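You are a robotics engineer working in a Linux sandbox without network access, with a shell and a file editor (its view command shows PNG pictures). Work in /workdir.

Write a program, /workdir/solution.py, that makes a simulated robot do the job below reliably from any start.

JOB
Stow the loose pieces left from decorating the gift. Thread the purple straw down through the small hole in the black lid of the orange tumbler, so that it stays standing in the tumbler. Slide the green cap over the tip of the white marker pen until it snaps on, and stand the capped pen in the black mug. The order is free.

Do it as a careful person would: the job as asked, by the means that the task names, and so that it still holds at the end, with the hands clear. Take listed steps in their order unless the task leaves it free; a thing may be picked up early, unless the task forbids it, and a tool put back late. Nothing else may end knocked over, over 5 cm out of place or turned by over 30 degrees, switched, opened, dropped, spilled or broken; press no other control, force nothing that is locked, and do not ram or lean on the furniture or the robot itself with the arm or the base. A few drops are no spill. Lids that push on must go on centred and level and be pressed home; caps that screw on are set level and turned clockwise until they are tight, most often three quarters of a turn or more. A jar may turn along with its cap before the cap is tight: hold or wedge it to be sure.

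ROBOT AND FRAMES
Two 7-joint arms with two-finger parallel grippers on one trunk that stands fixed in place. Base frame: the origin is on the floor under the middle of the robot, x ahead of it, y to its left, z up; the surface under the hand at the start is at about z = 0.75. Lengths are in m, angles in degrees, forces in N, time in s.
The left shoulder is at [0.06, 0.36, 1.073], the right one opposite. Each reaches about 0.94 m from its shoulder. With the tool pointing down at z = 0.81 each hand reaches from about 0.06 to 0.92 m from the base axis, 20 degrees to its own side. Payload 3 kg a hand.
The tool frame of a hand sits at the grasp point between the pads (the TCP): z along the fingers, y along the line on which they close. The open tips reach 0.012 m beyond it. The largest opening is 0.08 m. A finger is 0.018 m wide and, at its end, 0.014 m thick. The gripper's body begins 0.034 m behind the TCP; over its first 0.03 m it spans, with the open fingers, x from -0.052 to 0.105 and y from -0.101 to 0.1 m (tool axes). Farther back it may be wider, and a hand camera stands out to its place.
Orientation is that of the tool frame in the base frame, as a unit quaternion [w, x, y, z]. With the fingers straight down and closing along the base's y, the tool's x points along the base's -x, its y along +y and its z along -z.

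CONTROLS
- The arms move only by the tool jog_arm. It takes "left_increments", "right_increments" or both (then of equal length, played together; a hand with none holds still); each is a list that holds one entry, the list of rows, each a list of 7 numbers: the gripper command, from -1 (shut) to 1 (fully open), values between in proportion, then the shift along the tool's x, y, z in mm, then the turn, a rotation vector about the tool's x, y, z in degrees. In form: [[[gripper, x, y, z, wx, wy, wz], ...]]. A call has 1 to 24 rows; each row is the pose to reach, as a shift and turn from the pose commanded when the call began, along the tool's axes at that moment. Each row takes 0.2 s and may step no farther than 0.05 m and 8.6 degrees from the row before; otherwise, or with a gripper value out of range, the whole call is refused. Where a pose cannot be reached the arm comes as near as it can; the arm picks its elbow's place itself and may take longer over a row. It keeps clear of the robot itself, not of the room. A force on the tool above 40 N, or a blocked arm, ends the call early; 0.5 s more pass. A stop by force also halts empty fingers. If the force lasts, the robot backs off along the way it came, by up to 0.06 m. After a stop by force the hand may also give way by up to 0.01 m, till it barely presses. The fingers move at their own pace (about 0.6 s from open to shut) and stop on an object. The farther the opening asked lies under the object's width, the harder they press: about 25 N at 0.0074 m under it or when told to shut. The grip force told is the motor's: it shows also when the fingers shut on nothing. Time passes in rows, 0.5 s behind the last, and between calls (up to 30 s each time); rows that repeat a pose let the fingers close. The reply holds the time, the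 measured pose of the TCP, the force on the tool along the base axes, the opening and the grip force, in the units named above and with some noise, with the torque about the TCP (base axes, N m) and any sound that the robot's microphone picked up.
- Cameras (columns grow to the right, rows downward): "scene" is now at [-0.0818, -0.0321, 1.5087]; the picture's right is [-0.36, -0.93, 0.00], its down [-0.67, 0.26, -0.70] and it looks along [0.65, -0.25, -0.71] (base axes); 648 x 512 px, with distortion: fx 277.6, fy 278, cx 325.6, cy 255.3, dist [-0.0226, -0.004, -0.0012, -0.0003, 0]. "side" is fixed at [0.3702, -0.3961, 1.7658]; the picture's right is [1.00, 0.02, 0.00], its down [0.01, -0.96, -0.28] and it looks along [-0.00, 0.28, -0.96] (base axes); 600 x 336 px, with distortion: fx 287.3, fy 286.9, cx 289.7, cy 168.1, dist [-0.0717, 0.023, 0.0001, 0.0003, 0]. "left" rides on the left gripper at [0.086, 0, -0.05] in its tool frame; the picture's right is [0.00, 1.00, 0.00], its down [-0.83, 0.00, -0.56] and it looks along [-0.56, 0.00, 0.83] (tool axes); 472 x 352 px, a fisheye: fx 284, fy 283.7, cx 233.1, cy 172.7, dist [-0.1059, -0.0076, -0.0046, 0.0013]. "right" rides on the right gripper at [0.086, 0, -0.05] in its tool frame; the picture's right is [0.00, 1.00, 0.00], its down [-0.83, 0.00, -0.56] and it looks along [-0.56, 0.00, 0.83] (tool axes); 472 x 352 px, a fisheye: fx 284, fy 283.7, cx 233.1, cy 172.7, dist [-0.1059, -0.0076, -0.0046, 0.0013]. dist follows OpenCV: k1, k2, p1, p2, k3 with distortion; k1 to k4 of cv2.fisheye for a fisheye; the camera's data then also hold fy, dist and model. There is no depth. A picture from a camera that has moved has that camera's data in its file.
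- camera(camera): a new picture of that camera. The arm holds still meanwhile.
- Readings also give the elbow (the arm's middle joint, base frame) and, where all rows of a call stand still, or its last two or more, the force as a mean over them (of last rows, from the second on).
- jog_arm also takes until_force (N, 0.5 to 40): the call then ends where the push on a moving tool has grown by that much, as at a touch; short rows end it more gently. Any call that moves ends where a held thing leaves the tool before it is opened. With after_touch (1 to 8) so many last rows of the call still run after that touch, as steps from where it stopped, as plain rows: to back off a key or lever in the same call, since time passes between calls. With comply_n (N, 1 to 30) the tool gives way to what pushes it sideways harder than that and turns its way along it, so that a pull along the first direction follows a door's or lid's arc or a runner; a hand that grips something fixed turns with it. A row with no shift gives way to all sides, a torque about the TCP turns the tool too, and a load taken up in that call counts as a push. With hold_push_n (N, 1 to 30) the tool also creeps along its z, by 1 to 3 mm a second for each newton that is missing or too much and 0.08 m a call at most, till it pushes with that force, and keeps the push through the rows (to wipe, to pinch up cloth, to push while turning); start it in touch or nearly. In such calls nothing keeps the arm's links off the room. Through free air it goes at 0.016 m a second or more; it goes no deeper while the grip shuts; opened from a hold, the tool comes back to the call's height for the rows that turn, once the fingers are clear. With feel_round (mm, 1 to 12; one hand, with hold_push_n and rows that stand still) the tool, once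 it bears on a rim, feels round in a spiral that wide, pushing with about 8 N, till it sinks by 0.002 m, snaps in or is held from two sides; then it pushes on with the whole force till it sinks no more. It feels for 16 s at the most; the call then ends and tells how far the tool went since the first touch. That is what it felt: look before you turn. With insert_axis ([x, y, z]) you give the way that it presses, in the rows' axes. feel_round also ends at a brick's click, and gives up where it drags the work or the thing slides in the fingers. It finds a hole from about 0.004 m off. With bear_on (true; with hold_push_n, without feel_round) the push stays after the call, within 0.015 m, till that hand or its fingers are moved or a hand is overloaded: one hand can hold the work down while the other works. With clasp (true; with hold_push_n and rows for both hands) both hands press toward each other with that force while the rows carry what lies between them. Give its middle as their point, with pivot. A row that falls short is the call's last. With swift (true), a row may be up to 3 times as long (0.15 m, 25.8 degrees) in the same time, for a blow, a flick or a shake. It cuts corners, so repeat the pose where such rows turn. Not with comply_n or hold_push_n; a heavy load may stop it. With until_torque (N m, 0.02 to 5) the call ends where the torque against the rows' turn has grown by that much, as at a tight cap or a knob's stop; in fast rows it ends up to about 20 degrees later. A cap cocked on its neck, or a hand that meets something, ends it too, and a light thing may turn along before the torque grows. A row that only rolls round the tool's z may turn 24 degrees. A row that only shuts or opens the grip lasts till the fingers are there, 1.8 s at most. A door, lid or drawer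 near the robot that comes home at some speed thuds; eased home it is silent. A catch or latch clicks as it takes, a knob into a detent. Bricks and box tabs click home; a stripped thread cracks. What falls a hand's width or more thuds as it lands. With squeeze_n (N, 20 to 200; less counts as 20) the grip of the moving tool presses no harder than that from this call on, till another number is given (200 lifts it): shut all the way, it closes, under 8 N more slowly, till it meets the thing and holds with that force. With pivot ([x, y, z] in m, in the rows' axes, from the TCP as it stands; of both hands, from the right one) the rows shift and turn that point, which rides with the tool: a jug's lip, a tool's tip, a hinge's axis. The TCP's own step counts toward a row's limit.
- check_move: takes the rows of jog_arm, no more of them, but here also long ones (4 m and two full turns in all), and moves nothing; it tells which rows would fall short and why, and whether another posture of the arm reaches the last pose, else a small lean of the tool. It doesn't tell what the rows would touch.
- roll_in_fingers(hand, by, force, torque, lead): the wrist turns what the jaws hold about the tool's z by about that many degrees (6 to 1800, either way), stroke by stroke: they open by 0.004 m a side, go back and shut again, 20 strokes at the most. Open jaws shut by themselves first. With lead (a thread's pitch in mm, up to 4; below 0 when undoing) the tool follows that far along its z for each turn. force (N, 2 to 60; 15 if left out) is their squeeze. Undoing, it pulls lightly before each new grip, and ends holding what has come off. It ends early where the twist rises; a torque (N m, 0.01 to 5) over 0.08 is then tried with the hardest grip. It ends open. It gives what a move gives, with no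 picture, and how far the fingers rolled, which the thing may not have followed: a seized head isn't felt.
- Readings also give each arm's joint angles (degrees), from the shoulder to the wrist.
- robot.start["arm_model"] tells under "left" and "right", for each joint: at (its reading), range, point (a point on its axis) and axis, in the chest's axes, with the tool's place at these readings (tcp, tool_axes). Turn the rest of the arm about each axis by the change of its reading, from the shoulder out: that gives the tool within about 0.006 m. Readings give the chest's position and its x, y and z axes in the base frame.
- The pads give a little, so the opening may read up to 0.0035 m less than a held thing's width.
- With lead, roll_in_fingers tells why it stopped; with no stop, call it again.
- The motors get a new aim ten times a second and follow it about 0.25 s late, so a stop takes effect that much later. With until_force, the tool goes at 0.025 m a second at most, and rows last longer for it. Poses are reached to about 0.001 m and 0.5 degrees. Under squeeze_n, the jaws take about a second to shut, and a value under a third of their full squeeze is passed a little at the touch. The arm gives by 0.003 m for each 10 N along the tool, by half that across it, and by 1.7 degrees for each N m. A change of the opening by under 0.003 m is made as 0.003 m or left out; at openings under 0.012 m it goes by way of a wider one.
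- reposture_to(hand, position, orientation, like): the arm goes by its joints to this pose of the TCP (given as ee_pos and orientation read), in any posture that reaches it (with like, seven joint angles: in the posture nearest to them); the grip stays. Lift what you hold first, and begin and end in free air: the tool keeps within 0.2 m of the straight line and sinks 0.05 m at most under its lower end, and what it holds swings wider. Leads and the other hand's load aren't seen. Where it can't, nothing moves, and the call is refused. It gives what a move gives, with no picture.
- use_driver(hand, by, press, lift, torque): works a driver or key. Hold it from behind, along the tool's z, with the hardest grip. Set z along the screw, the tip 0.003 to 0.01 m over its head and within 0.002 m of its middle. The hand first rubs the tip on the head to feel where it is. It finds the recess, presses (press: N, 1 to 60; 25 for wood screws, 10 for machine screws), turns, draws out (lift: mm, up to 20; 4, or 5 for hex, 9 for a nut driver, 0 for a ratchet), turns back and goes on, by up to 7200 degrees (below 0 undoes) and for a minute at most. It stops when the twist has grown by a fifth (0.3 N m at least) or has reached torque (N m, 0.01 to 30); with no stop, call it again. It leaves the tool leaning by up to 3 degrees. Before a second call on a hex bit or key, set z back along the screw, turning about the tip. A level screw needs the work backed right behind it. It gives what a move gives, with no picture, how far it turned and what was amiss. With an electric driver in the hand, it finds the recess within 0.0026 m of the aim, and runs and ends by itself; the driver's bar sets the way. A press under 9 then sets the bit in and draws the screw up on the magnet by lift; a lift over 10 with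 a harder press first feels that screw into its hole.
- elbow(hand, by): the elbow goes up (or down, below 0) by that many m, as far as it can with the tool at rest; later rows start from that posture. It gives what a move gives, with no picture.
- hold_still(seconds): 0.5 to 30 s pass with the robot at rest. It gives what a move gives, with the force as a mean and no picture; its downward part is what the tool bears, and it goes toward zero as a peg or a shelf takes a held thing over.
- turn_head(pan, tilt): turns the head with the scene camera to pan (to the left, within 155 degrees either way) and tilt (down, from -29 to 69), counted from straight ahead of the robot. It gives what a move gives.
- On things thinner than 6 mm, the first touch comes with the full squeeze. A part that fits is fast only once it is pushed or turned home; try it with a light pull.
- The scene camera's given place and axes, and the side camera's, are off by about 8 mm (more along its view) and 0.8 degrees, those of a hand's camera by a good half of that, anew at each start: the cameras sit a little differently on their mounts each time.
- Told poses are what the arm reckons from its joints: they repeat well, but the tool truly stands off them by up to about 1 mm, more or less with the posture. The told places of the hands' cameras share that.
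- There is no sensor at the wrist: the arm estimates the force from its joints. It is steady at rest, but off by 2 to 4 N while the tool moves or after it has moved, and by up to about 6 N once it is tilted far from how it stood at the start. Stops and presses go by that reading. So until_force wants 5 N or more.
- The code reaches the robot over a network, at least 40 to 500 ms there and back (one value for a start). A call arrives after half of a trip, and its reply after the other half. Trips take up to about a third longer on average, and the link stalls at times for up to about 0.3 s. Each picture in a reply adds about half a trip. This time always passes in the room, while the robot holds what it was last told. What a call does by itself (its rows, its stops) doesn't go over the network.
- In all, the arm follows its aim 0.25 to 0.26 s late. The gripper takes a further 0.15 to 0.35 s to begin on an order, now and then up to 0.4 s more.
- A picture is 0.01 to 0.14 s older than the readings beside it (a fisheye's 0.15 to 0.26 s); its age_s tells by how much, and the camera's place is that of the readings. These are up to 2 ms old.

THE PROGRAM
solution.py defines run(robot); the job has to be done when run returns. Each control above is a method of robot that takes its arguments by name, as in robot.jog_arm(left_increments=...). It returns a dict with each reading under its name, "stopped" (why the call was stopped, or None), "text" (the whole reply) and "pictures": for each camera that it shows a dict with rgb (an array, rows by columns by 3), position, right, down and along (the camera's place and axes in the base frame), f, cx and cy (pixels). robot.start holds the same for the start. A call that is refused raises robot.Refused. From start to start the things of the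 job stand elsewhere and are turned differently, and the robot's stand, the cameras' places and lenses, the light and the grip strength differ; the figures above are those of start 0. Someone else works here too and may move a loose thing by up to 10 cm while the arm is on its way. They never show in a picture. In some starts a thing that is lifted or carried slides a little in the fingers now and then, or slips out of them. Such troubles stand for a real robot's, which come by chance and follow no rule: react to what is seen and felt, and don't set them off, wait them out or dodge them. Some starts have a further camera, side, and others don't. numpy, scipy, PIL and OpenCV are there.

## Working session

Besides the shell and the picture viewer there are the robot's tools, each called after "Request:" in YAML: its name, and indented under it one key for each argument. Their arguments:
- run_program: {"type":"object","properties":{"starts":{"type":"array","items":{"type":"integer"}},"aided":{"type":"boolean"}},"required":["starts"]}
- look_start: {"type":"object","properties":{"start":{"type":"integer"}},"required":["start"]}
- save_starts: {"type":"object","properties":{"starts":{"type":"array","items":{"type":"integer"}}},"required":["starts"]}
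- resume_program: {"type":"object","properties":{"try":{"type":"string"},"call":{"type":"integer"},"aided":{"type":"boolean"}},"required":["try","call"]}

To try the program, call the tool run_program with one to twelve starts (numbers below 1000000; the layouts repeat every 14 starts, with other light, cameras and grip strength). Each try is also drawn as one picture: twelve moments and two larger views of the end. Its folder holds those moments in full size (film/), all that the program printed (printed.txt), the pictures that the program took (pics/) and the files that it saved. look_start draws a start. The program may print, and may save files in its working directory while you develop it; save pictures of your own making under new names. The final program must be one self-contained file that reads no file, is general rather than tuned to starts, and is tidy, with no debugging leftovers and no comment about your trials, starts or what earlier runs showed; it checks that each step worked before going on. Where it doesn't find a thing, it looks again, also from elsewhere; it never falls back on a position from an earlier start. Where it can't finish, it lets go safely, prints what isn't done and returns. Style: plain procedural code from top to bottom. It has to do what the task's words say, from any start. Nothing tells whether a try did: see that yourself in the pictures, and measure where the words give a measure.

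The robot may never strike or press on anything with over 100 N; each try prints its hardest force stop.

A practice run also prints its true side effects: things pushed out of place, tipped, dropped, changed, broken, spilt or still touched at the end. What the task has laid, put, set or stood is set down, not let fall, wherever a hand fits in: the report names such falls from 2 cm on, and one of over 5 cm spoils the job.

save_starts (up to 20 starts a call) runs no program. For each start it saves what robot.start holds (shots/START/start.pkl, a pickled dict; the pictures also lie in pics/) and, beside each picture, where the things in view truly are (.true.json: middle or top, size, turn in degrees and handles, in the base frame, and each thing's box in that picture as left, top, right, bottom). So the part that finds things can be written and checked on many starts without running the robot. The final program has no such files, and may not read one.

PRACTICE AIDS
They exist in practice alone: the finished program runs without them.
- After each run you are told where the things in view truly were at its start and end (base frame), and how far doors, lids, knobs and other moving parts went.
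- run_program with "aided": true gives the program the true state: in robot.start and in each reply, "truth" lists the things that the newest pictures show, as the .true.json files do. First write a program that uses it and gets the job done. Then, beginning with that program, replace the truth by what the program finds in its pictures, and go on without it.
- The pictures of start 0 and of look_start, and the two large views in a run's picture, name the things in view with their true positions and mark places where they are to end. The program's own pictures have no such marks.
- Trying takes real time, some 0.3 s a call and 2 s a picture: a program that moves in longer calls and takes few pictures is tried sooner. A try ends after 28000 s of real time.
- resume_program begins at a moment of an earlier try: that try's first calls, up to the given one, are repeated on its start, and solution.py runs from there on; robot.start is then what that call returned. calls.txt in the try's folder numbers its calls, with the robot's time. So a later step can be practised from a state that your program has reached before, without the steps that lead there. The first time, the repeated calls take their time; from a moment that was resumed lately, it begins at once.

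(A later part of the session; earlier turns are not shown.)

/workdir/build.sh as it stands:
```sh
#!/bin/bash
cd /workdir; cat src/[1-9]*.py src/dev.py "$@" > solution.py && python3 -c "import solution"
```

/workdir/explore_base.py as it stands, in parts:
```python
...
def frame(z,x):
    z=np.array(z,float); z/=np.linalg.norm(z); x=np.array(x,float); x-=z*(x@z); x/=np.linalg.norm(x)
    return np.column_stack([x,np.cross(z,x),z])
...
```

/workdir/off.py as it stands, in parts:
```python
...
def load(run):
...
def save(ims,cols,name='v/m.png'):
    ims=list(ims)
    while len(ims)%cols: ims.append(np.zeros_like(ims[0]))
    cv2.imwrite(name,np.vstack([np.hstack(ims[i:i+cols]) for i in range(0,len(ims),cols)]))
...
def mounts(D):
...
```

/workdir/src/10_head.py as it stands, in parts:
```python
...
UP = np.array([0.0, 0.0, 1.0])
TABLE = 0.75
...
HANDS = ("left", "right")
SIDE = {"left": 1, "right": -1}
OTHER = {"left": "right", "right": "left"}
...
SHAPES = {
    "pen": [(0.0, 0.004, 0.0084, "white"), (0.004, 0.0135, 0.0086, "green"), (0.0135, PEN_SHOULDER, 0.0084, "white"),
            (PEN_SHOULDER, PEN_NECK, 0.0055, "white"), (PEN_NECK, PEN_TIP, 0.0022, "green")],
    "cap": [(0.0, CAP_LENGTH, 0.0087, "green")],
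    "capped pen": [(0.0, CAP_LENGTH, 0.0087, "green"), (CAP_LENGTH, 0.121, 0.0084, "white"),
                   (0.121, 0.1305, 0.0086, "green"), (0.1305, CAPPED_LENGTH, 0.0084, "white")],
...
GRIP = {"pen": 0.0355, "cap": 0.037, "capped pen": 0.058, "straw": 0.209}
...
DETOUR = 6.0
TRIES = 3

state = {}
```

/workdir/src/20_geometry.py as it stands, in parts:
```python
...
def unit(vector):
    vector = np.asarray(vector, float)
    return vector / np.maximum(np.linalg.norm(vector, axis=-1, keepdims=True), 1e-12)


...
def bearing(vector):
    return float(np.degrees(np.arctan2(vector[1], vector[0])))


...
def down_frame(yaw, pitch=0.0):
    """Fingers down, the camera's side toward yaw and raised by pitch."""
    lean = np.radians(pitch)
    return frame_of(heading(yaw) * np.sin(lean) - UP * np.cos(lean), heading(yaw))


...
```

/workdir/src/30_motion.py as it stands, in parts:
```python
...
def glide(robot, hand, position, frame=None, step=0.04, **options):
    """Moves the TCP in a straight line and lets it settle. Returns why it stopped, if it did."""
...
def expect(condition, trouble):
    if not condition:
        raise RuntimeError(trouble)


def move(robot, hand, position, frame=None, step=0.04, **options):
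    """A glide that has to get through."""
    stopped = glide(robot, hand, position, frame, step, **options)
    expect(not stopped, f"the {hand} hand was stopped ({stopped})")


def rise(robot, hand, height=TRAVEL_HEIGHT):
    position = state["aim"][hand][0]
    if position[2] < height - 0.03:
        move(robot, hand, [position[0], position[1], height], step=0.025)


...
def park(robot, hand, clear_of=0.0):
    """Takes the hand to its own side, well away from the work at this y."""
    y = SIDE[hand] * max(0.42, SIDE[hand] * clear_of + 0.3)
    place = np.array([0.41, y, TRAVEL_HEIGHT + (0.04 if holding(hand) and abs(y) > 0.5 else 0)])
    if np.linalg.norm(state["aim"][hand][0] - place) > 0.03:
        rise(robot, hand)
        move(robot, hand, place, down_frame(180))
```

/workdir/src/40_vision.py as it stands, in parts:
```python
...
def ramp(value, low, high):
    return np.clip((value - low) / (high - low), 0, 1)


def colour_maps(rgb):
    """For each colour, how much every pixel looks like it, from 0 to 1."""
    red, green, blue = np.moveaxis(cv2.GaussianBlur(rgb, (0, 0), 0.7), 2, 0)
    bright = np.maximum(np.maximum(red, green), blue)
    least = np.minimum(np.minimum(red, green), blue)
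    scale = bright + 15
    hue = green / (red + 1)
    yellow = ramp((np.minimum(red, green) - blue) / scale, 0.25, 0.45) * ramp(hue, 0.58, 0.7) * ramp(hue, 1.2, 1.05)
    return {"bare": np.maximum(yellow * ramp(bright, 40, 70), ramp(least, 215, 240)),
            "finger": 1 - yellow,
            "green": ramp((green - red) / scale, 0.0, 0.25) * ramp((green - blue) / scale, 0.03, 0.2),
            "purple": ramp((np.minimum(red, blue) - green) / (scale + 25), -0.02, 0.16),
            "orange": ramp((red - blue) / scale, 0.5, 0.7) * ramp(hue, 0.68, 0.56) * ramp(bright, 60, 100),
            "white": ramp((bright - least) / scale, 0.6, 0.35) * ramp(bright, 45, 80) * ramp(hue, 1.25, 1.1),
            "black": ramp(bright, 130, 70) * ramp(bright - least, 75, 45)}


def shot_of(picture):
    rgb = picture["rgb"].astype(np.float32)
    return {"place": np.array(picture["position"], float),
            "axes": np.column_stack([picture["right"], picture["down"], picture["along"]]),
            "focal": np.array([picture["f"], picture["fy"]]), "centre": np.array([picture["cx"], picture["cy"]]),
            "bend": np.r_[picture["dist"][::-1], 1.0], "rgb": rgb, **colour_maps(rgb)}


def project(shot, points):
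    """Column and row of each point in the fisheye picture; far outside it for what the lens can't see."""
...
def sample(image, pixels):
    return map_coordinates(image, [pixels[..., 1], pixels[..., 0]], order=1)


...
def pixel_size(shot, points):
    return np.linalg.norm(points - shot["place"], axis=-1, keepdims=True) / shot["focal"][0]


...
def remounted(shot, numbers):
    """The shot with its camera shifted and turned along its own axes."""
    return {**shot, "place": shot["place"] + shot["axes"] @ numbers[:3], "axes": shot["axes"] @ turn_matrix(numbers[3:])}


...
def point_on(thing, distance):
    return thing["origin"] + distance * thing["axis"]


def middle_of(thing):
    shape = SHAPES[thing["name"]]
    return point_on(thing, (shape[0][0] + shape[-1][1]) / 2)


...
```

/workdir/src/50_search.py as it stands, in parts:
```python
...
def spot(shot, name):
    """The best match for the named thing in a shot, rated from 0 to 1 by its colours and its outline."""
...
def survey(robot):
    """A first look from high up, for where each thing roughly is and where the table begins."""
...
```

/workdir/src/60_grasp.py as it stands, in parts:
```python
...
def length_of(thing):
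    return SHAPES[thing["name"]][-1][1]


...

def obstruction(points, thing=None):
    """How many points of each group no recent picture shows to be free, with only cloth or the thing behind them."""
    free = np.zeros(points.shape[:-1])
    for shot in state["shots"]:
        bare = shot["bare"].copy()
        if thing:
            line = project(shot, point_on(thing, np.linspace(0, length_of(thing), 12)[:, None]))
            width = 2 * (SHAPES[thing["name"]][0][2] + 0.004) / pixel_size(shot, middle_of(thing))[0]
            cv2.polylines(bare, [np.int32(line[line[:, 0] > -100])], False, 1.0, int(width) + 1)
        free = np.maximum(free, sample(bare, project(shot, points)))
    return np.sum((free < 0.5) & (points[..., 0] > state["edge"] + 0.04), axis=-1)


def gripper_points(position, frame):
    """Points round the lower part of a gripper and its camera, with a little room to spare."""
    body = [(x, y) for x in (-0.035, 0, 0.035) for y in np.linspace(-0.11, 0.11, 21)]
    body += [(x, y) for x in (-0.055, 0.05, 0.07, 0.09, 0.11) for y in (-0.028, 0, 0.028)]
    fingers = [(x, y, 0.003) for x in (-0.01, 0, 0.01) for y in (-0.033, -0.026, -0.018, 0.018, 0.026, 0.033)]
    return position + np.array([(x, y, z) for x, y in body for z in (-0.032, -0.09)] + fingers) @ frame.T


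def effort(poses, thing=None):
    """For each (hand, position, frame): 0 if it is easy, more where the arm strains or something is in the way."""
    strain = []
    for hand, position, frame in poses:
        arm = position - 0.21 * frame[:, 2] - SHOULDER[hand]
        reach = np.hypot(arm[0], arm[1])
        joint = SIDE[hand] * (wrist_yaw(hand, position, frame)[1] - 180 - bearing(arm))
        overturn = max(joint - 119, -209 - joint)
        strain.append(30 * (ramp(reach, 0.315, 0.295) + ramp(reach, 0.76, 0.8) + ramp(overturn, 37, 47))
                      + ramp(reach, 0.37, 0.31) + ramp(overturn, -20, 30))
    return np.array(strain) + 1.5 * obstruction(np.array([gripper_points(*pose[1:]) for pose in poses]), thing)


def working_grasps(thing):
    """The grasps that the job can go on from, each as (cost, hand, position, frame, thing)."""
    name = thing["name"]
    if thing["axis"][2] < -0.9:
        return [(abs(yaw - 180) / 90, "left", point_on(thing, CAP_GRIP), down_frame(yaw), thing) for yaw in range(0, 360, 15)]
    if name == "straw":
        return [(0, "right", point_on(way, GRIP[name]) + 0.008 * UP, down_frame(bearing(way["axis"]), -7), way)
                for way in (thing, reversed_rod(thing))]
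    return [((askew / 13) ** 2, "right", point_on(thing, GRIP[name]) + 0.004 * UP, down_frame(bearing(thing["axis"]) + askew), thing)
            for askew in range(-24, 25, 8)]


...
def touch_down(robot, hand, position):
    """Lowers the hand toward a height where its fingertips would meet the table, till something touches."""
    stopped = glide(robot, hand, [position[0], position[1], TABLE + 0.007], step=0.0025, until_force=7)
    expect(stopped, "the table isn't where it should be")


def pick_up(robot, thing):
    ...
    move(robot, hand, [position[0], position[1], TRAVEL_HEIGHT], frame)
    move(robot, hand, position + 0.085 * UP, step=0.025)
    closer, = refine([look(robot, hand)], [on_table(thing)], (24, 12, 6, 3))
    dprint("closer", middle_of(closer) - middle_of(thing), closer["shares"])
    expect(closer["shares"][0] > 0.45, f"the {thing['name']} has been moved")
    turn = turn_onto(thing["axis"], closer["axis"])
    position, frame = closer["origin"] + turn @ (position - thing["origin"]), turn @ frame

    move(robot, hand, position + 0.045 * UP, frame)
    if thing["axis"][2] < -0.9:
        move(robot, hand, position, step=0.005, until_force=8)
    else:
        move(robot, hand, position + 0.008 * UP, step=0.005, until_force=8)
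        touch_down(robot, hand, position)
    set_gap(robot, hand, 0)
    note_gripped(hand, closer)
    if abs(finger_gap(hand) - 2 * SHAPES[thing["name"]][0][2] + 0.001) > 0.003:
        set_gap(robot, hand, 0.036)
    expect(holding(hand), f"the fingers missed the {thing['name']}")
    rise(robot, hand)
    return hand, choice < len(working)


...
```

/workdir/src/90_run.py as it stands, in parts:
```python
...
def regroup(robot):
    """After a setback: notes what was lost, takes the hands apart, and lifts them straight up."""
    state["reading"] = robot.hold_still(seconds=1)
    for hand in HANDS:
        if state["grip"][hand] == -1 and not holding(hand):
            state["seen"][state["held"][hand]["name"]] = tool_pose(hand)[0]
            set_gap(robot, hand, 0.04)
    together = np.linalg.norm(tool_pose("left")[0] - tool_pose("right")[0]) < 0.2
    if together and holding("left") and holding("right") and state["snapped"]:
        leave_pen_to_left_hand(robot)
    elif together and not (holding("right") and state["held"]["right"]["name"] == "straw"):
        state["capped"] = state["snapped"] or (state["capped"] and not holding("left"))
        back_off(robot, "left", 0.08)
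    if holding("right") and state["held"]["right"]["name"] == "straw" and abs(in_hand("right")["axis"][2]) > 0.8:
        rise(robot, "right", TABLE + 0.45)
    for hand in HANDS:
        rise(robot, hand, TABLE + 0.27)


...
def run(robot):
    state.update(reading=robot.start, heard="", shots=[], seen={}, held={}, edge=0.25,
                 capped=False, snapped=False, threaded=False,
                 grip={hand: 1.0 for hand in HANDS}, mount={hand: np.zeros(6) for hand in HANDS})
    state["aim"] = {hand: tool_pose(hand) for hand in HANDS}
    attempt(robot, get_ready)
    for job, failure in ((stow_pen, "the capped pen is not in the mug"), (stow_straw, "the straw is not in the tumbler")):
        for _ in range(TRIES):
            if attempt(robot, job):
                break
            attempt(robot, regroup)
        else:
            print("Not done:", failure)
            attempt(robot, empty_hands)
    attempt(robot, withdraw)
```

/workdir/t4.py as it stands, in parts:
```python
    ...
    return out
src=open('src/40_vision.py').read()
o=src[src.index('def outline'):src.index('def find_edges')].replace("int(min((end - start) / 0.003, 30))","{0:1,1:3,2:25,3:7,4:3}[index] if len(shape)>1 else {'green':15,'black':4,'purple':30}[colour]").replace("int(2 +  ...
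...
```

View /workdir/v/m.png

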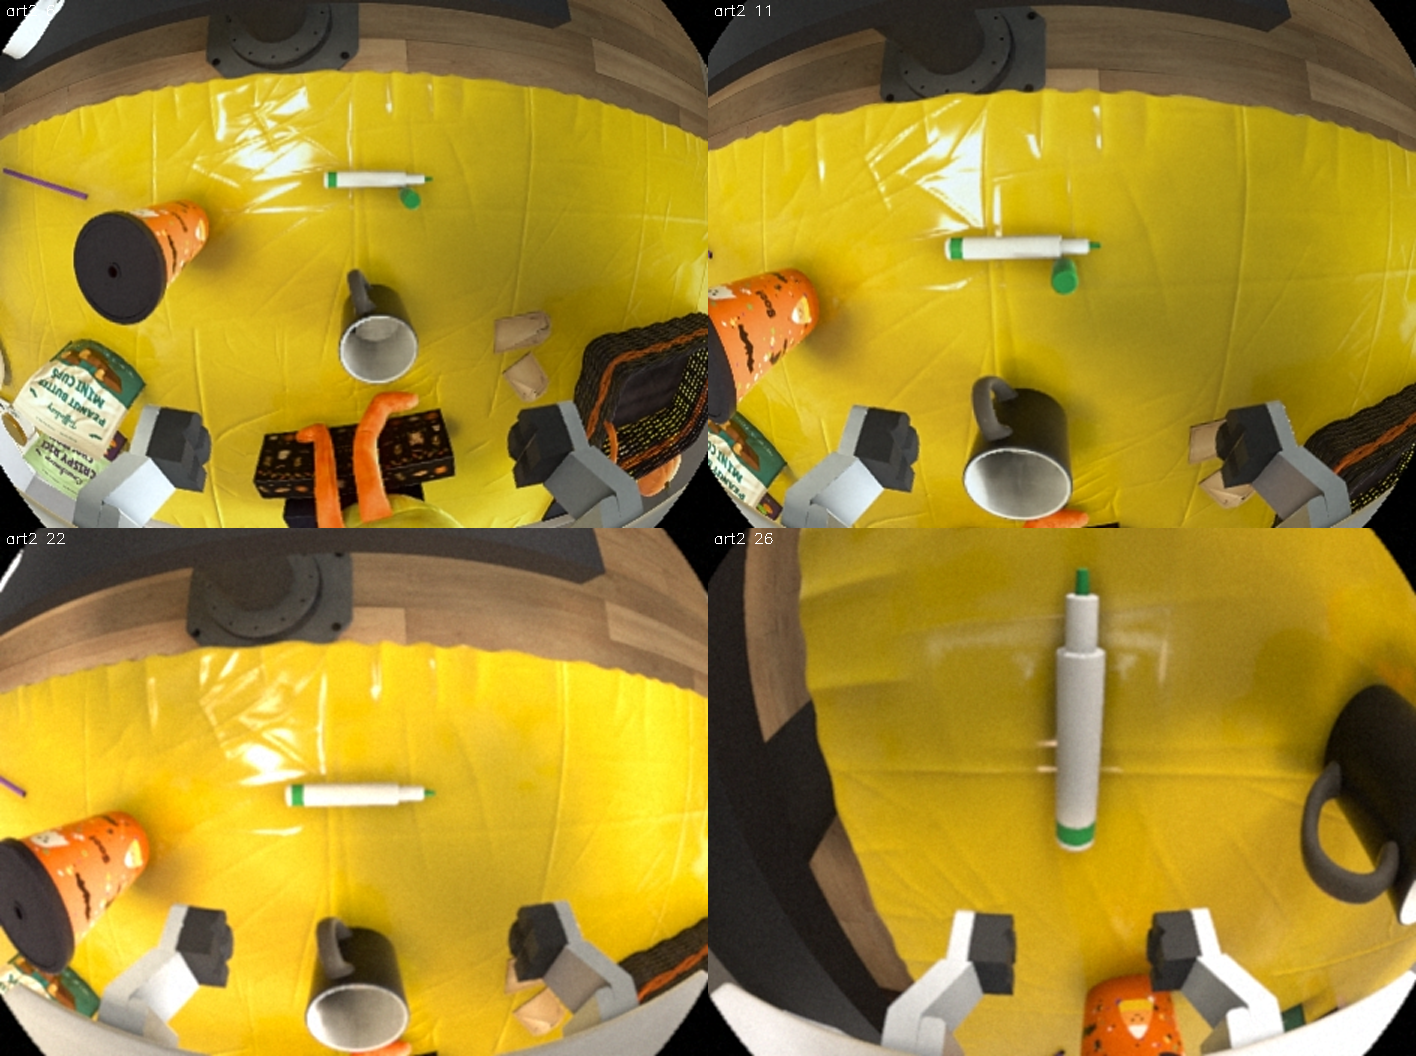

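```bash
cd /workdir && cat > t10.py <<'E'
exec(open('off.py').read())
D=load('009_start2'); M=mounts(D)
ims=[]
for k in (6,8,11,15,22,26):
    d=D[k]; sh=remounted(shot_of(d['pic']),M[d['hand']])
    b=sh['bare']; rgb=sh['rgb']; bright=cv2.GaussianBlur(rgb,(0,0),.7).max(2)
    med=np.median(bright[b>.9]); print(k,med)
    im=rgb[:,:,::-1].copy()
    im[(b<.5)]=im[(b<.5)]*.5+[120,0,0]
    im[(b>=.5)&(bright<.5*med)]=[0,0,255]
    ims.append(im.astype('uint8'))
save(ims,3)
E
python3 t10.py
```

```text
6 198.56708
8 235.93362
11 191.5404
15 188.9699
22 251.38315
26 182.56268
```

View /workdir/v/m.png

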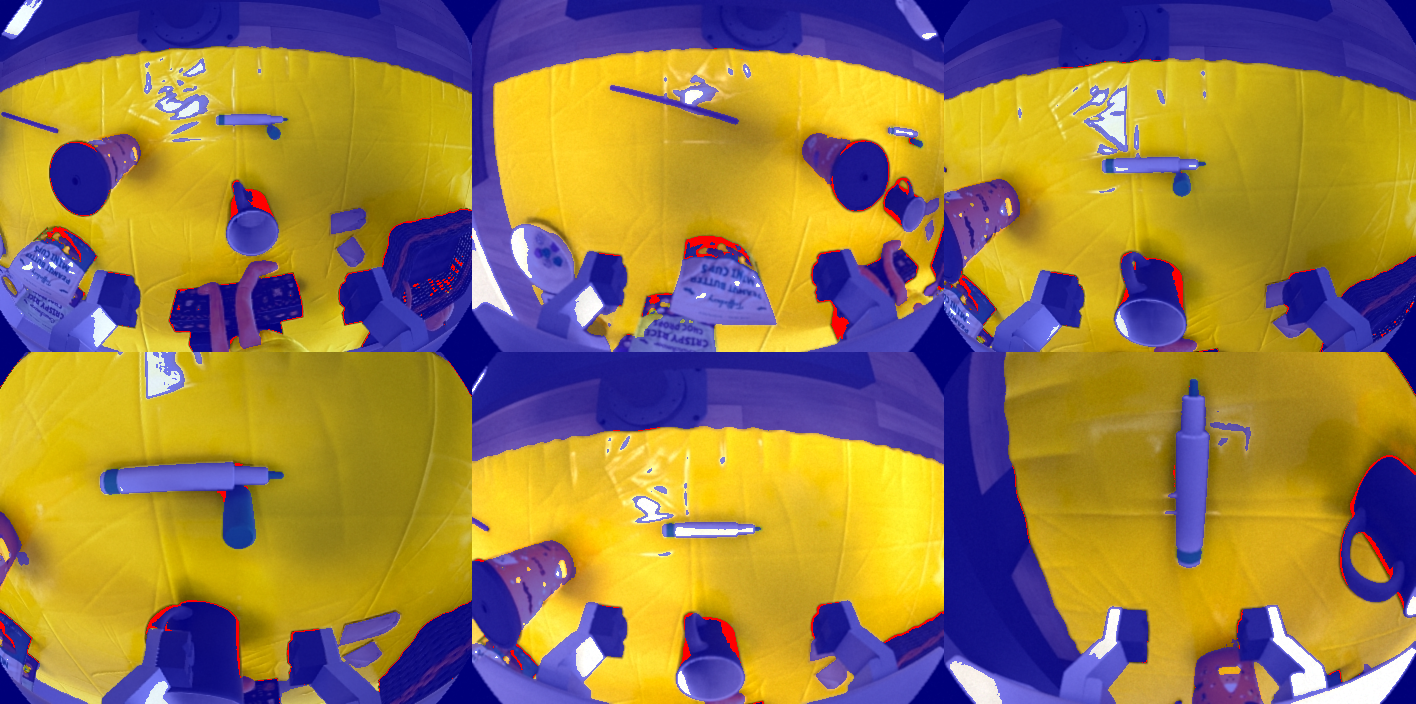

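```bash
cd /workdir && cat > t11.py <<'E'
exec(open('off.py').read())
import sys
def cloth(shot):
    red,green,blue=np.moveaxis(cv2.GaussianBlur(shot['rgb'],(0,0),.7),2,0)
    usual=np.median(green[shot['finger']<0.1])
    return (((shot['finger']<.5)&(green>0.5*usual))|(green>min(1.1*usual,240))).astype('float32')
def clutter(shots,thing=None):
    x,y,z=np.meshgrid(np.arange(0.2,0.75,0.005),np.arange(-0.7,0.7,0.005),TABLE+np.r_[0.01:0.1:0.015,0.125,0.15,0.175],indexing='ij')
    grid=np.stack([x,y,z],-1); open_=np.ones(x.shape,bool)
    for shot in shots:
        m=cv2.erode(cloth(shot),np.ones((3,3)))
        open_[open_]=sample(m,project(shot,grid[open_]))<0.5
    return np.max(np.where(open_,z,TABLE),axis=-1), np.max(np.where(np.cumprod(open_,axis=-1)>0,z,TABLE),axis=-1)
ims=[]
for run,ks in (('009_start2',(2,4,6,8,11,15,22)),('009_start3',None)):
    D=load(run); M=mounts(D)
    ks=ks or list(D)[:7]
    shots=[remounted(shot_of(D[k]['pic']),M[D[k]['hand']]) for k in ks]
    t=time.time(); H,H2=clutter(shots); print(time.time()-t)
    for h in (H,H2):
        im=cv2.applyColorMap(np.uint8(np.clip((h-TABLE)/0.175,0,1)*255),cv2.COLORMAP_JET)
        ims.append(cv2.resize(im,None,fx=3,fy=3,interpolation=cv2.INTER_NEAREST))
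save(ims,2)
E
python3 t11.py
```

```text
0.4024925231933594
0.2788066864013672
```

View /workdir/v/m.png

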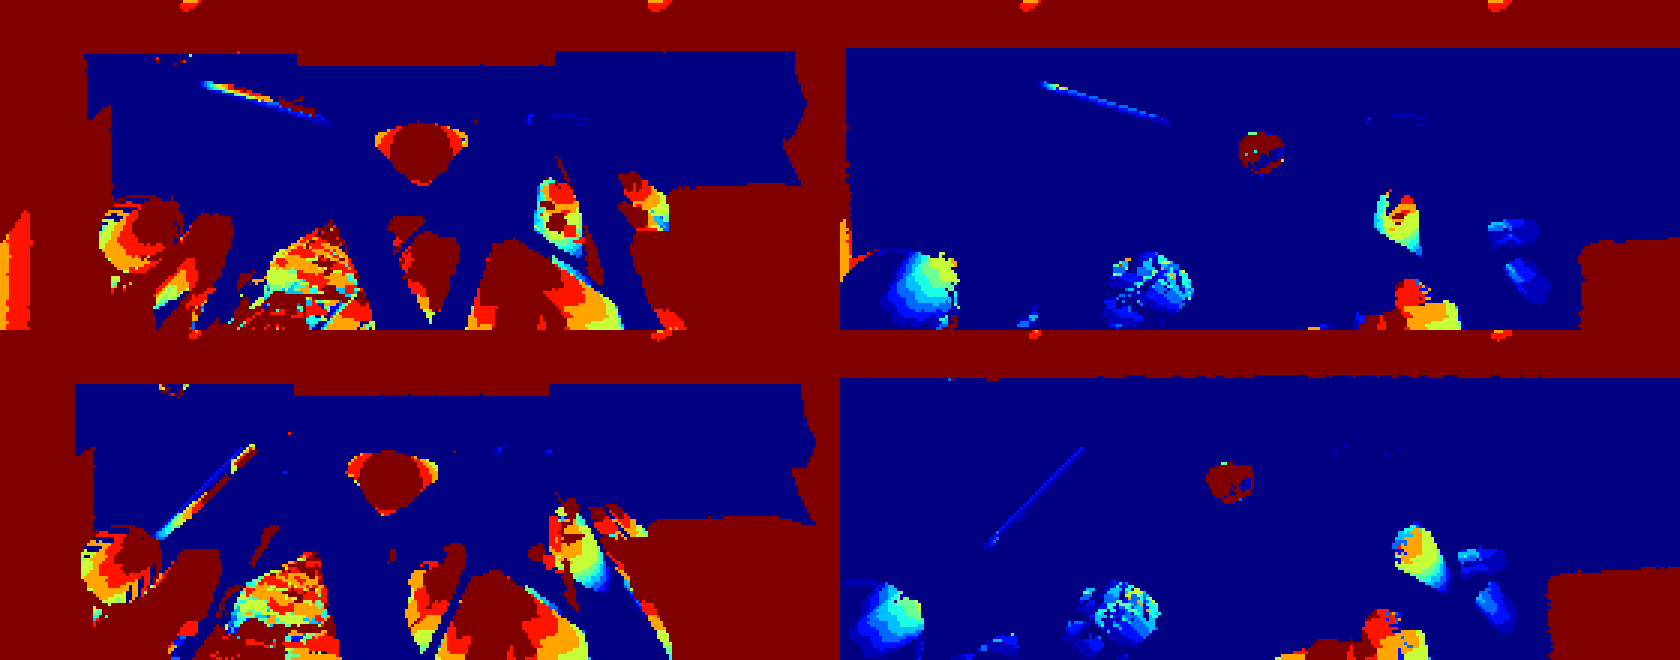

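```bash
cd /workdir && python3 - <<'E'
import re
p='src/40_vision.py'; s=open(p).read()
s=s.replace('''    return {"bare": np.maximum(yellow * ramp(bright, 40, 70), ramp(least, 215, 240)),
''','''    cloth = np.average(green, weights=yellow + 1e-6)
    clear = ((yellow > 0.5) & (green > 0.5 * cloth)) | (green > min(1.2 * cloth, 240))
    return {"bare": np.maximum(yellow * ramp(bright, 40, 70), ramp(least, 215, 240)),
            "clear": cv2.erode(clear.astype(np.float32), np.ones((3, 3))),
''')
open(p,'w').write(s)
p='src/60_grasp.py'; s=open(p).read()
a=s.index('def obstruction'); b=s.index('def effort')
s=s[:a]+'''def obstruction(points, thing=None):
    """For each group of points, a cost for those that no recent picture shows with only cloth or the thing behind them."""
    doubtful = points[..., 0] > state["edge"] + 0.04
    for shot in state["shots"]:
        clear = shot["clear"].copy()
        if thing:
            line = project(shot, point_on(thing, np.linspace(0, length_of(thing), 12)[:, None]))
            width = 2 * (SHAPES[thing["name"]][0][2] + 0.006) / pixel_size(shot, middle_of(thing))[0]
            cv2.polylines(clear, [np.int32(line[line[:, 0] > -100])], False, 1.0, int(width) + 1)
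        doubtful[doubtful] = sample(clear, project(shot, points[doubtful])) < 0.5
    return 3 * np.sqrt(doubtful.sum(axis=-1))


def gripper_points(position, frame):
    """Points in the lower part of a gripper and its camera, with a little room to spare."""
    body = [(x, y) for x in np.linspace(-0.036, 0.036, 9) for y in np.linspace(-0.11, 0.11, 23)]
    body += [(x, y) for x in (-0.055, -0.045, *np.linspace(0.05, 0.11, 7)) for y in np.linspace(-0.028, 0.028, 7)]
    fingers = [(x, side * y, 0.003) for x in (-0.01, 0, 0.01) for y in (0.018, 0.026, 0.033) for side in (1, -1)]
    return position + np.array([(x, y, z) for x, y in body for z in (-0.031, -0.045, -0.06, -0.09)] + fingers) @ frame.T


'''+s[b:]
s=s.replace("np.array(strain) + 1.5 * obstruction","np.array(strain) + obstruction")
open(p,'w').write(s)
E
cat > t12.py <<'E'
exec(open('off.py').read())
import sys
for run in sorted(glob.glob('runs/00[89]*')):
    run=run[5:]; D=load(run); M=mounts(D); ks=list(D)
    if run.startswith('009'): ks=ks[:7]
    shots=[remounted(shot_of(D[k]['pic']),M[D[k]['hand']]) for k in ks]
    C=pickle.load(open(f'runs/{run}/calls.pkl','rb'))
    T={}
    for n,kw,r in C[:25]:
        for t in r.get('truth',[]): T.setdefault(t['name'],t)
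    mug=[t for n,kw,r in C[:25] for t in r.get('truth',[]) if t['name']=='mug']
    top=np.array([t['top'] for t in mug if 'top' in t][0]); mid=np.array([t['centre'] for t in mug if 'centre' in t][0])
    hd=unit((mid-top)*[1,1,0])
    state.update(shots=shots,edge=T['tumbler lid']['centre'][0]-0.17)
    print(run,len(shots),'mug',top[:2],'handle',round(bearing(hd)))
    for name in ('pen','cap','straw'):
        th=max((spot(s,name) for s in shots[2:7]),key=lambda m:m['rating'])
        if th['rating']<.3: print('  none',name); continue
        G=working_grasps(th); t=time.time()
        ob=obstruction(np.array([gripper_points(*g[2:4]) for g in G]),th)
        clr=[]
        for g in G:
            P=gripper_points(*g[2:4]); 
            H=top[:2]+np.linspace(0.03,0.071,10)[:,None]*hd[:2]
            clr.append(min(np.linalg.norm(P[:,None,:2]-H,axis=2).min()-0.006,np.linalg.norm(P[:,:2]-top[:2],axis=1).min()-0.039,np.linalg.norm(P[:,:2]-T['tumbler lid']['centre'][:2],axis=1).min()-0.049))
        k=slice(6,19,2) if name=='cap' else slice(None)
        print('  ',name,np.round(ob[k]).astype(int),np.round(np.array(clr)[k]*1000).astype(int))
E
python3 t12.py
```

```text
008_start14 9 mug [0.583 0.191] handle -90
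   pen [4 4 4 4 3 0 3] [67 63 56 50 48 52 54]
   cap [6 4 0 0 0 0 6] [18 15 53 72 69 38 18]
   straw [0 0] [186 282]
008_start15 9 mug [0.577 0.131] handle -146
   pen [4 4 3 4 4 0 3] [18 16 14 23 25 27 35]
   cap [0 0 0 0 0 0 0] [28 74 85 61 36 30 28]
   straw [0 8] [254  -3]
008_start16 9 mug [0.558 0.226] handle -161
   pen [ 9 13 13 13 13 14 10] [-4 -5 -5 -4 -4 -2  2]
   cap [10  0  0  0  3 14 10] [-1 28 38 33 -1 -4 -1]
   straw [3 0] [ 14 271]
008_start20 9 mug [0.502 0.318] handle -137
   pen [3 3 3 0 0 0 0] [35 48 36 22  7  2  5]
   cap [14 17  0  0  0  0 14] [-4 -5 15 24 19 10 -4]
   straw [0 7] [212  59]
008_start22 9 mug [0.543 0.294] handle 27
   pen [3 3 4 3 4 0 0] [35 49 34 23 15 14 18]
   cap [19 19  0  0  0  0 19] [-23 -21  16  32  33  19 -23]
   straw [0 0] [100 288]
008_start23 9 mug [0.538 0.177] handle -63
   pen [14 13 13 12 12  7  4] [-10  -7  -8 -10 -12  -4  10]
   cap [0 0 0 0 4 9 0] [ 9 47 53 48 -2 -2  9]
   straw [0 0] [218 327]
008_start24 9 mug [0.577 0.178] handle -19
   pen [ 8 17 20 24 23 23 22] [ -3 -17 -24 -19 -18 -19 -22]
   cap [25  0  0  0  7 27 25] [-35   7  18  17   6 -36 -35]
   straw [7 0] [265 155]
008_start25 9 mug [0.542 0.132] handle -87
   pen [12 11 10 12 11  7  3] [-8 -4 -3 -5 -9 -5  6]
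   cap [ 0  0  0  0  6 11  0] [ 3 47 53 47  2 -2  3]
   straw [0 0] [261 236]
009_start2 7 mug [0.558 0.226] handle -161
   pen [ 7 12 14 13 13 14 11] [-4 -5 -4 -4 -5 -3  1]
   cap [16  0  0  0  4 18 16] [ -8  25  32  29  -2 -10  -8]
   straw [6 0] [ 10 268]
009_start3 7 mug [0.567 0.256] handle -177
   pen [0 0 0 0 0 0 0] [22 34 50 45 37 23 14]
   cap [17 17  0  0  0  0 17] [ 3 -5  6 26 32 26  3]
   straw [ 0 19] [103 281]
```

```bash
cd /workdir && grep -n "camera\|^[a-z]" runs/009_start3/log.txt | cut -c1-150 | sed -n 1,60p
```

```text
2:  #2 camera left idx 2 [('traw', [0.477, -0.378, 0.754], 135.0, 0), (' pen', [0.399, 0.179, 0.758], 1.0, 90), (' cap', [0.417, 0.21, 0.773], -90.0, 
4:  #4 camera right idx 4 [('traw', [0.477, -0.378, 0.754], 135.0, 0), (' pen', [0.399, 0.179, 0.758], 1.0, 90), (' cap', [0.417, 0.21, 0.773], -90.0,
6:  #6 camera left idx 6 [('traw', [0.477, -0.378, 0.754], 135.0, 0), (' pen', [0.399, 0.179, 0.758], 1.0, 90), (' cap', [0.417, 0.21, 0.773], -90.0, 
8:  #8 camera right idx 8 [('traw', [0.477, -0.378, 0.754], 135.0, 0), (' pen', [0.399, 0.179, 0.758], 1.0, 90), (' cap', [0.417, 0.21, 0.773], -90.0,
11:  #11 camera left idx 11 [('traw', [0.477, -0.378, 0.754], 135.0, 0), (' pen', [0.399, 0.179, 0.758], 1.0, 90), (' cap', [0.417, 0.21, 0.773], -90.
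13:grasp cap left 12 24 [0.4154 0.2085 0.788 ] 180.0 0.0 [3.5 3.3 3.2 1.5 1.3 1.2 4.  3.8 6.7 2.  1.8 0.2 0.  0.2 0.3 0.5 0.7 0.8 4.3 4.7 7.9 3.3 3.2 
16:  #14 camera left idx 15 [('traw', [0.477, -0.378, 0.754], 135.0, 0), (' pen', [0.399, 0.179, 0.758], 1.0, 90), (' cap', [0.417, 0.21, 0.773], -90.
17:closer [ 0.0004  0.0008 -0.    ] [0.925]
24:  #21 camera right idx 22 [('traw', [0.477, -0.378, 0.754], 135.0, 0), (' pen', [0.399, 0.179, 0.758], 1.0, 90), (' cap', [0.411, 0.492, 0.976], -9
26:grasp pen right 3 7 [0.4005 0.1558 0.7626] 91.16138431386122 0.9282170827164594 [ 3.4 18.7  1.4  0.9  1.1  2.1  3.9]
30:  #25 camera right idx 27 [('traw', [0.477, -0.378, 0.754], 135.0, 0), (' pen', [0.399, 0.179, 0.758], 1.0, 90), (' cap', [0.411, 0.456, 0.975], -9
31:closer [-0.0012 -0.0002 -0.0001] [0.9325]
40:  #34 camera left idx 36 [('traw', [0.477, -0.378, 0.754], 135.0, 0), (' pen', [0.427, 0.165, 0.964], -72.0, 45), (' cap', [0.429, 0.272, 1.075], -
41:  #35 camera right idx 37 [('traw', [0.477, -0.378, 0.754], 135.0, 0), (' pen', [0.427, 0.165, 0.964], -72.0, 45), (' cap', [0.429, 0.272, 1.075], 
42:held left {'name': 'cap', 'origin': array([ 0.0013, -0.0003, -0.0105]), 'axis': array([-0.0598,  0.0003,  0.9982])} [0.8478 0.    ]
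43:held right {'name': 'pen', 'origin': array([-0.0347, -0.0002,  0.0025]), 'axis': array([ 1.    , -0.0053,  0.001 ])} [0.6091 0.6339]
44:room 0.02112088042022059
47:  #38 camera left idx 40 [('traw', [0.477, -0.378, 0.754], 135.0, 0), (' pen', [0.427, 0.165, 0.964], -72.0, 45), (' cap', [0.427, 0.226, 1.026], -
48:  #39 camera right idx 41 [('traw', [0.477, -0.378, 0.754], 135.0, 0), (' pen', [0.427, 0.165, 0.964], -72.0, 45), (' cap', [0.427, 0.226, 1.026], 
49:held left {'name': 'cap', 'origin': array([ 0.001 , -0.0005, -0.0102]), 'axis': array([-0.0429, -0.0101,  0.999 ])} [0.8251 0.1087]
50:held right {'name': 'pen', 'origin': array([-0.035 , -0.0003,  0.0019]), 'axis': array([ 1.    , -0.005 ,  0.0055])} [0.4636 0.5992]
51:mouth (np.float64(0.12261810490960173), np.float64(0.0012771772800942685))
54:  #42 camera left idx 44 [('traw', [0.477, -0.378, 0.754], 135.0, 0), (' pen', [0.427, 0.165, 0.964], -73.0, 45), (' cap', [0.428, 0.218, 1.017], -
55:  #43 camera right idx 45 [('traw', [0.477, -0.378, 0.754], 135.0, 0), (' pen', [0.427, 0.165, 0.964], -73.0, 45), (' cap', [0.428, 0.219, 1.017], 
56:held left {'name': 'cap', 'origin': array([ 0.0004, -0.0006, -0.0105]), 'axis': array([-0.0311, -0.006 ,  0.9995])} [0.8462 0.3043]
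57:held right {'name': 'pen', 'origin': array([-0.0344, -0.0003,  0.0017]), 'axis': array([ 1.    , -0.0049,  0.0072])} [0.4078 0.4976]
58:mouth (np.float64(0.11099463585443844), np.float64(0.0002755837379194085))
60:pushed (np.float64(0.08886309789520784), np.float64(5.71082069709295e-05))
67:  #51 camera left idx 53 [('traw', [0.477, -0.378, 0.754], 135.0, 0), (' pen', [0.566, 0.252, 0.925], -58.0, 1), (' cap', [0.566, 0.252, 0.978], -7
68:mug {'name': 'mug', 'origin': array([0.5672, 0.2549, 0.845 ]), 'axis': array([0., 0., 1.]), 'play': (array([0.564 , 0.253 , 0.8445]), array([[1., 0
73:tail [0.5675 0.2547 0.7583] stopped in row 23 (left hand): the force on the tool changed by as much as was asked; the commanded pose now lies on th
76:  #56 camera left idx 58 [('traw', [0.477, -0.378, 0.754], 135.0, 0), (' pen', [0.568, 0.255, 0.816], -58.0, 0), (' cap', [0.568, 0.255, 0.868], -7
79:  #59 camera left idx 61 [('traw', [0.477, -0.378, 0.754], 135.0, 0), (' pen', [0.568, 0.255, 0.816], -58.0, 0), (' cap', [0.568, 0.255, 0.868], -7
81:  #61 camera left idx 63 [('traw', [0.477, -0.378, 0.754], 135.0, 0), (' pen', [0.568, 0.255, 0.816], -58.0, 0), (' cap', [0.568, 0.255, 0.868], -7
82:in mug [np.float32(1.0), np.float32(1.0)]
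85:  #64 camera left idx 66 [('traw', [0.477, -0.378, 0.754], 135.0, 0), (' pen', [0.568, 0.255, 0.816], -58.0, 0), (' cap', [0.568, 0.255, 0.868], -7
88:  #67 camera right idx 69 [('traw', [0.477, -0.378, 0.754], 135.0, 0), (' pen', [0.568, 0.255, 0.816], -58.0, 0), (' cap', [0.568, 0.255, 0.868], -
90:grasp straw right 0 2 [ 0.4112 -0.3124  0.762 ] 135.552433948668 0.5108950804361228 [ 0.5 28.5]
93:  #70 camera right idx 73 [('traw', [0.477, -0.378, 0.754], 135.0, 0), (' pen', [0.568, 0.255, 0.816], -58.0, 0), (' cap', [0.568, 0.255, 0.868], -
94:closer [-0.0005 -0.0006  0.    ] [1.]
104:  #80 camera left idx 83 [('traw', [0.447, -0.053, 1.068], 132.0, 90), (' pen', [0.568, 0.255, 0.816], -58.0, 0), (' cap', [0.568, 0.255, 0.868], 
106:  #82 camera left idx 85 [('traw', [0.447, -0.053, 1.068], 131.0, 90), (' pen', [0.568, 0.255, 0.816], -58.0, 0), (' cap', [0.568, 0.255, 0.868], 
107:straw [ 0.4464 -0.0528  0.9535] [-0.0008  0.0073  1.    ] [0.6389 0.6389] lid [ 0.449  -0.0497  0.9266] [0.8201 0.9722] 0.9722222222222222
110:  #85 camera left idx 88 [('traw', [0.45, -0.049, 1.051], 131.0, 90), (' pen', [0.568, 0.255, 0.816], -58.0, 0), (' cap', [0.568, 0.255, 0.868], -
112:  #87 camera left idx 90 [('traw', [0.45, -0.049, 1.051], 130.0, 90), (' pen', [0.568, 0.255, 0.816], -58.0, 0), (' cap', [0.568, 0.255, 0.868], -
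113:straw [ 0.4487 -0.0494  0.9357] [0.0004 0.0034 1.    ] [0.75   0.7361] lid [ 0.4486 -0.0501  0.9266] [0.9722 0.8421] 0.9541479994853338
116:tip [-0.      0.0003  0.0036]
118:  #91 camera left idx 94 [('traw', [0.45, -0.049, 1.028], 130.0, 90), (' pen', [0.568, 0.255, 0.816], -58.0, 0), (' cap', [0.568, 0.255, 0.868], -
119:passes 0.0005418571536589809 [-0.0005 -0.0001 -0.0001] [0.7778] [0.8512]
121:  #93 camera left idx 96 [('traw', [0.45, -0.05, 0.962], 129.0, 90), (' pen', [0.568, 0.255, 0.816], -58.0, 0), (' cap', [0.568, 0.255, 0.868], -7
122:passes 6.993867167862198e-05 [-0.0004 -0.0002 -0.0001] [0.6111] [0.8301]
124:bottom [ 0.4487 -0.0502  0.7543] 0.7470084363316696
129:  #99 camera left idx 102 [('traw', [0.45, -0.05, 0.869], 122.0, 90), (' pen', [0.568, 0.255, 0.816], -58.0, 0), (' cap', [0.568, 0.255, 0.868], -
131:  #101 camera left idx 104 [('traw', [0.45, -0.05, 0.869], 122.0, 90), (' pen', [0.568, 0.255, 0.816], -58.0, 0), (' cap', [0.568, 0.255, 0.868], 
132:in tumbler [np.float32(0.7360915), np.float32(0.740382)]
```

```bash
cd /workdir && python3 - <<'E'
def sub(p,a,b):
    s=open(p).read(); assert s.count(a)==1,(p,a,s.count(a)); open(p,'w').write(s.replace(a,b))
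sub('src/10_head.py','TRIES = 3','TRIES = 6')
sub('src/30_motion.py','''    expect(not stopped, f"the {hand} hand was stopped ({stopped})")''','''    expect(not stopped, f"the {hand} hand didn't get through: " + str(stopped).split(";")[0].split(": ")[-1])''')
sub('src/60_grasp.py','''        overturn = max(joint - 119, -209 - joint)
''','''        overturn = max(joint - 119, -209 - joint)
        blocked = sum(np.linalg.norm(position - there) < 0.02 and abs(frame[:, 1] @ jaws) > 0.975 for there, jaws in state["blocked"])
''')
sub('src/60_grasp.py','''+ ramp(reach, 0.37, 0.31) + ramp(overturn, -20, 30))''','''+ ramp(reach, 0.37, 0.31) + ramp(overturn, -20, 30) + 10 * blocked)''')
sub('src/60_grasp.py','''    return [((askew / 13) ** 2, "right", point_on(thing, GRIP[name]) + 0.004 * UP, down_frame(bearing(thing["axis"]) + askew), thing)
            for askew in range(-24, 25, 8)]''','''    return [((askew / 13) ** 2 + 100 * abs(shift), "right", point_on(thing, GRIP[name] + shift) + 0.004 * UP,
             down_frame(bearing(thing["axis"]) + askew), thing)
            for askew in range(-24, 25, 8) for shift in ((-0.012, 0, 0.01) if name == "pen" else (0,))]''')
sub('src/60_grasp.py','''    move(robot, hand, position + 0.045 * UP, frame)
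    if thing["axis"][2] < -0.9:
        move(robot, hand, position, step=0.005, until_force=8)
    else:
        move(robot, hand, position + 0.008 * UP, step=0.005, until_force=8)
        touch_down(robot, hand, position)
''','''    standing = thing["axis"][2] < -0.9
    move(robot, hand, position + 0.06 * UP, frame)
    if glide(robot, hand, position + (0 if standing else 0.008) * UP, step=0.005, until_force=7):
        state["blocked"].append((position, frame[:, 1]))
        raise RuntimeError(f"something is in the way to the {thing['name']}")
    if not standing:
        touch_down(robot, hand, position)
''')
sub('src/90_run.py','''    for hand in HANDS:
        rise(robot, hand, TABLE + 0.27)
''','''    for hand in HANDS:
        rise(robot, hand, TABLE + 0.3)
    for hand in sorted(HANDS, key=lambda which: -SIDE[which] * state["aim"][which][0][1]):
        park(robot, hand, state["aim"][OTHER[hand]][0][1])
    state["shots"] = []
    survey(robot)
''')
sub('src/90_run.py','''shots=[], seen={}''','''shots=[], blocked=[], seen={}''')
E
./build.sh
```

```text
(no output)
```

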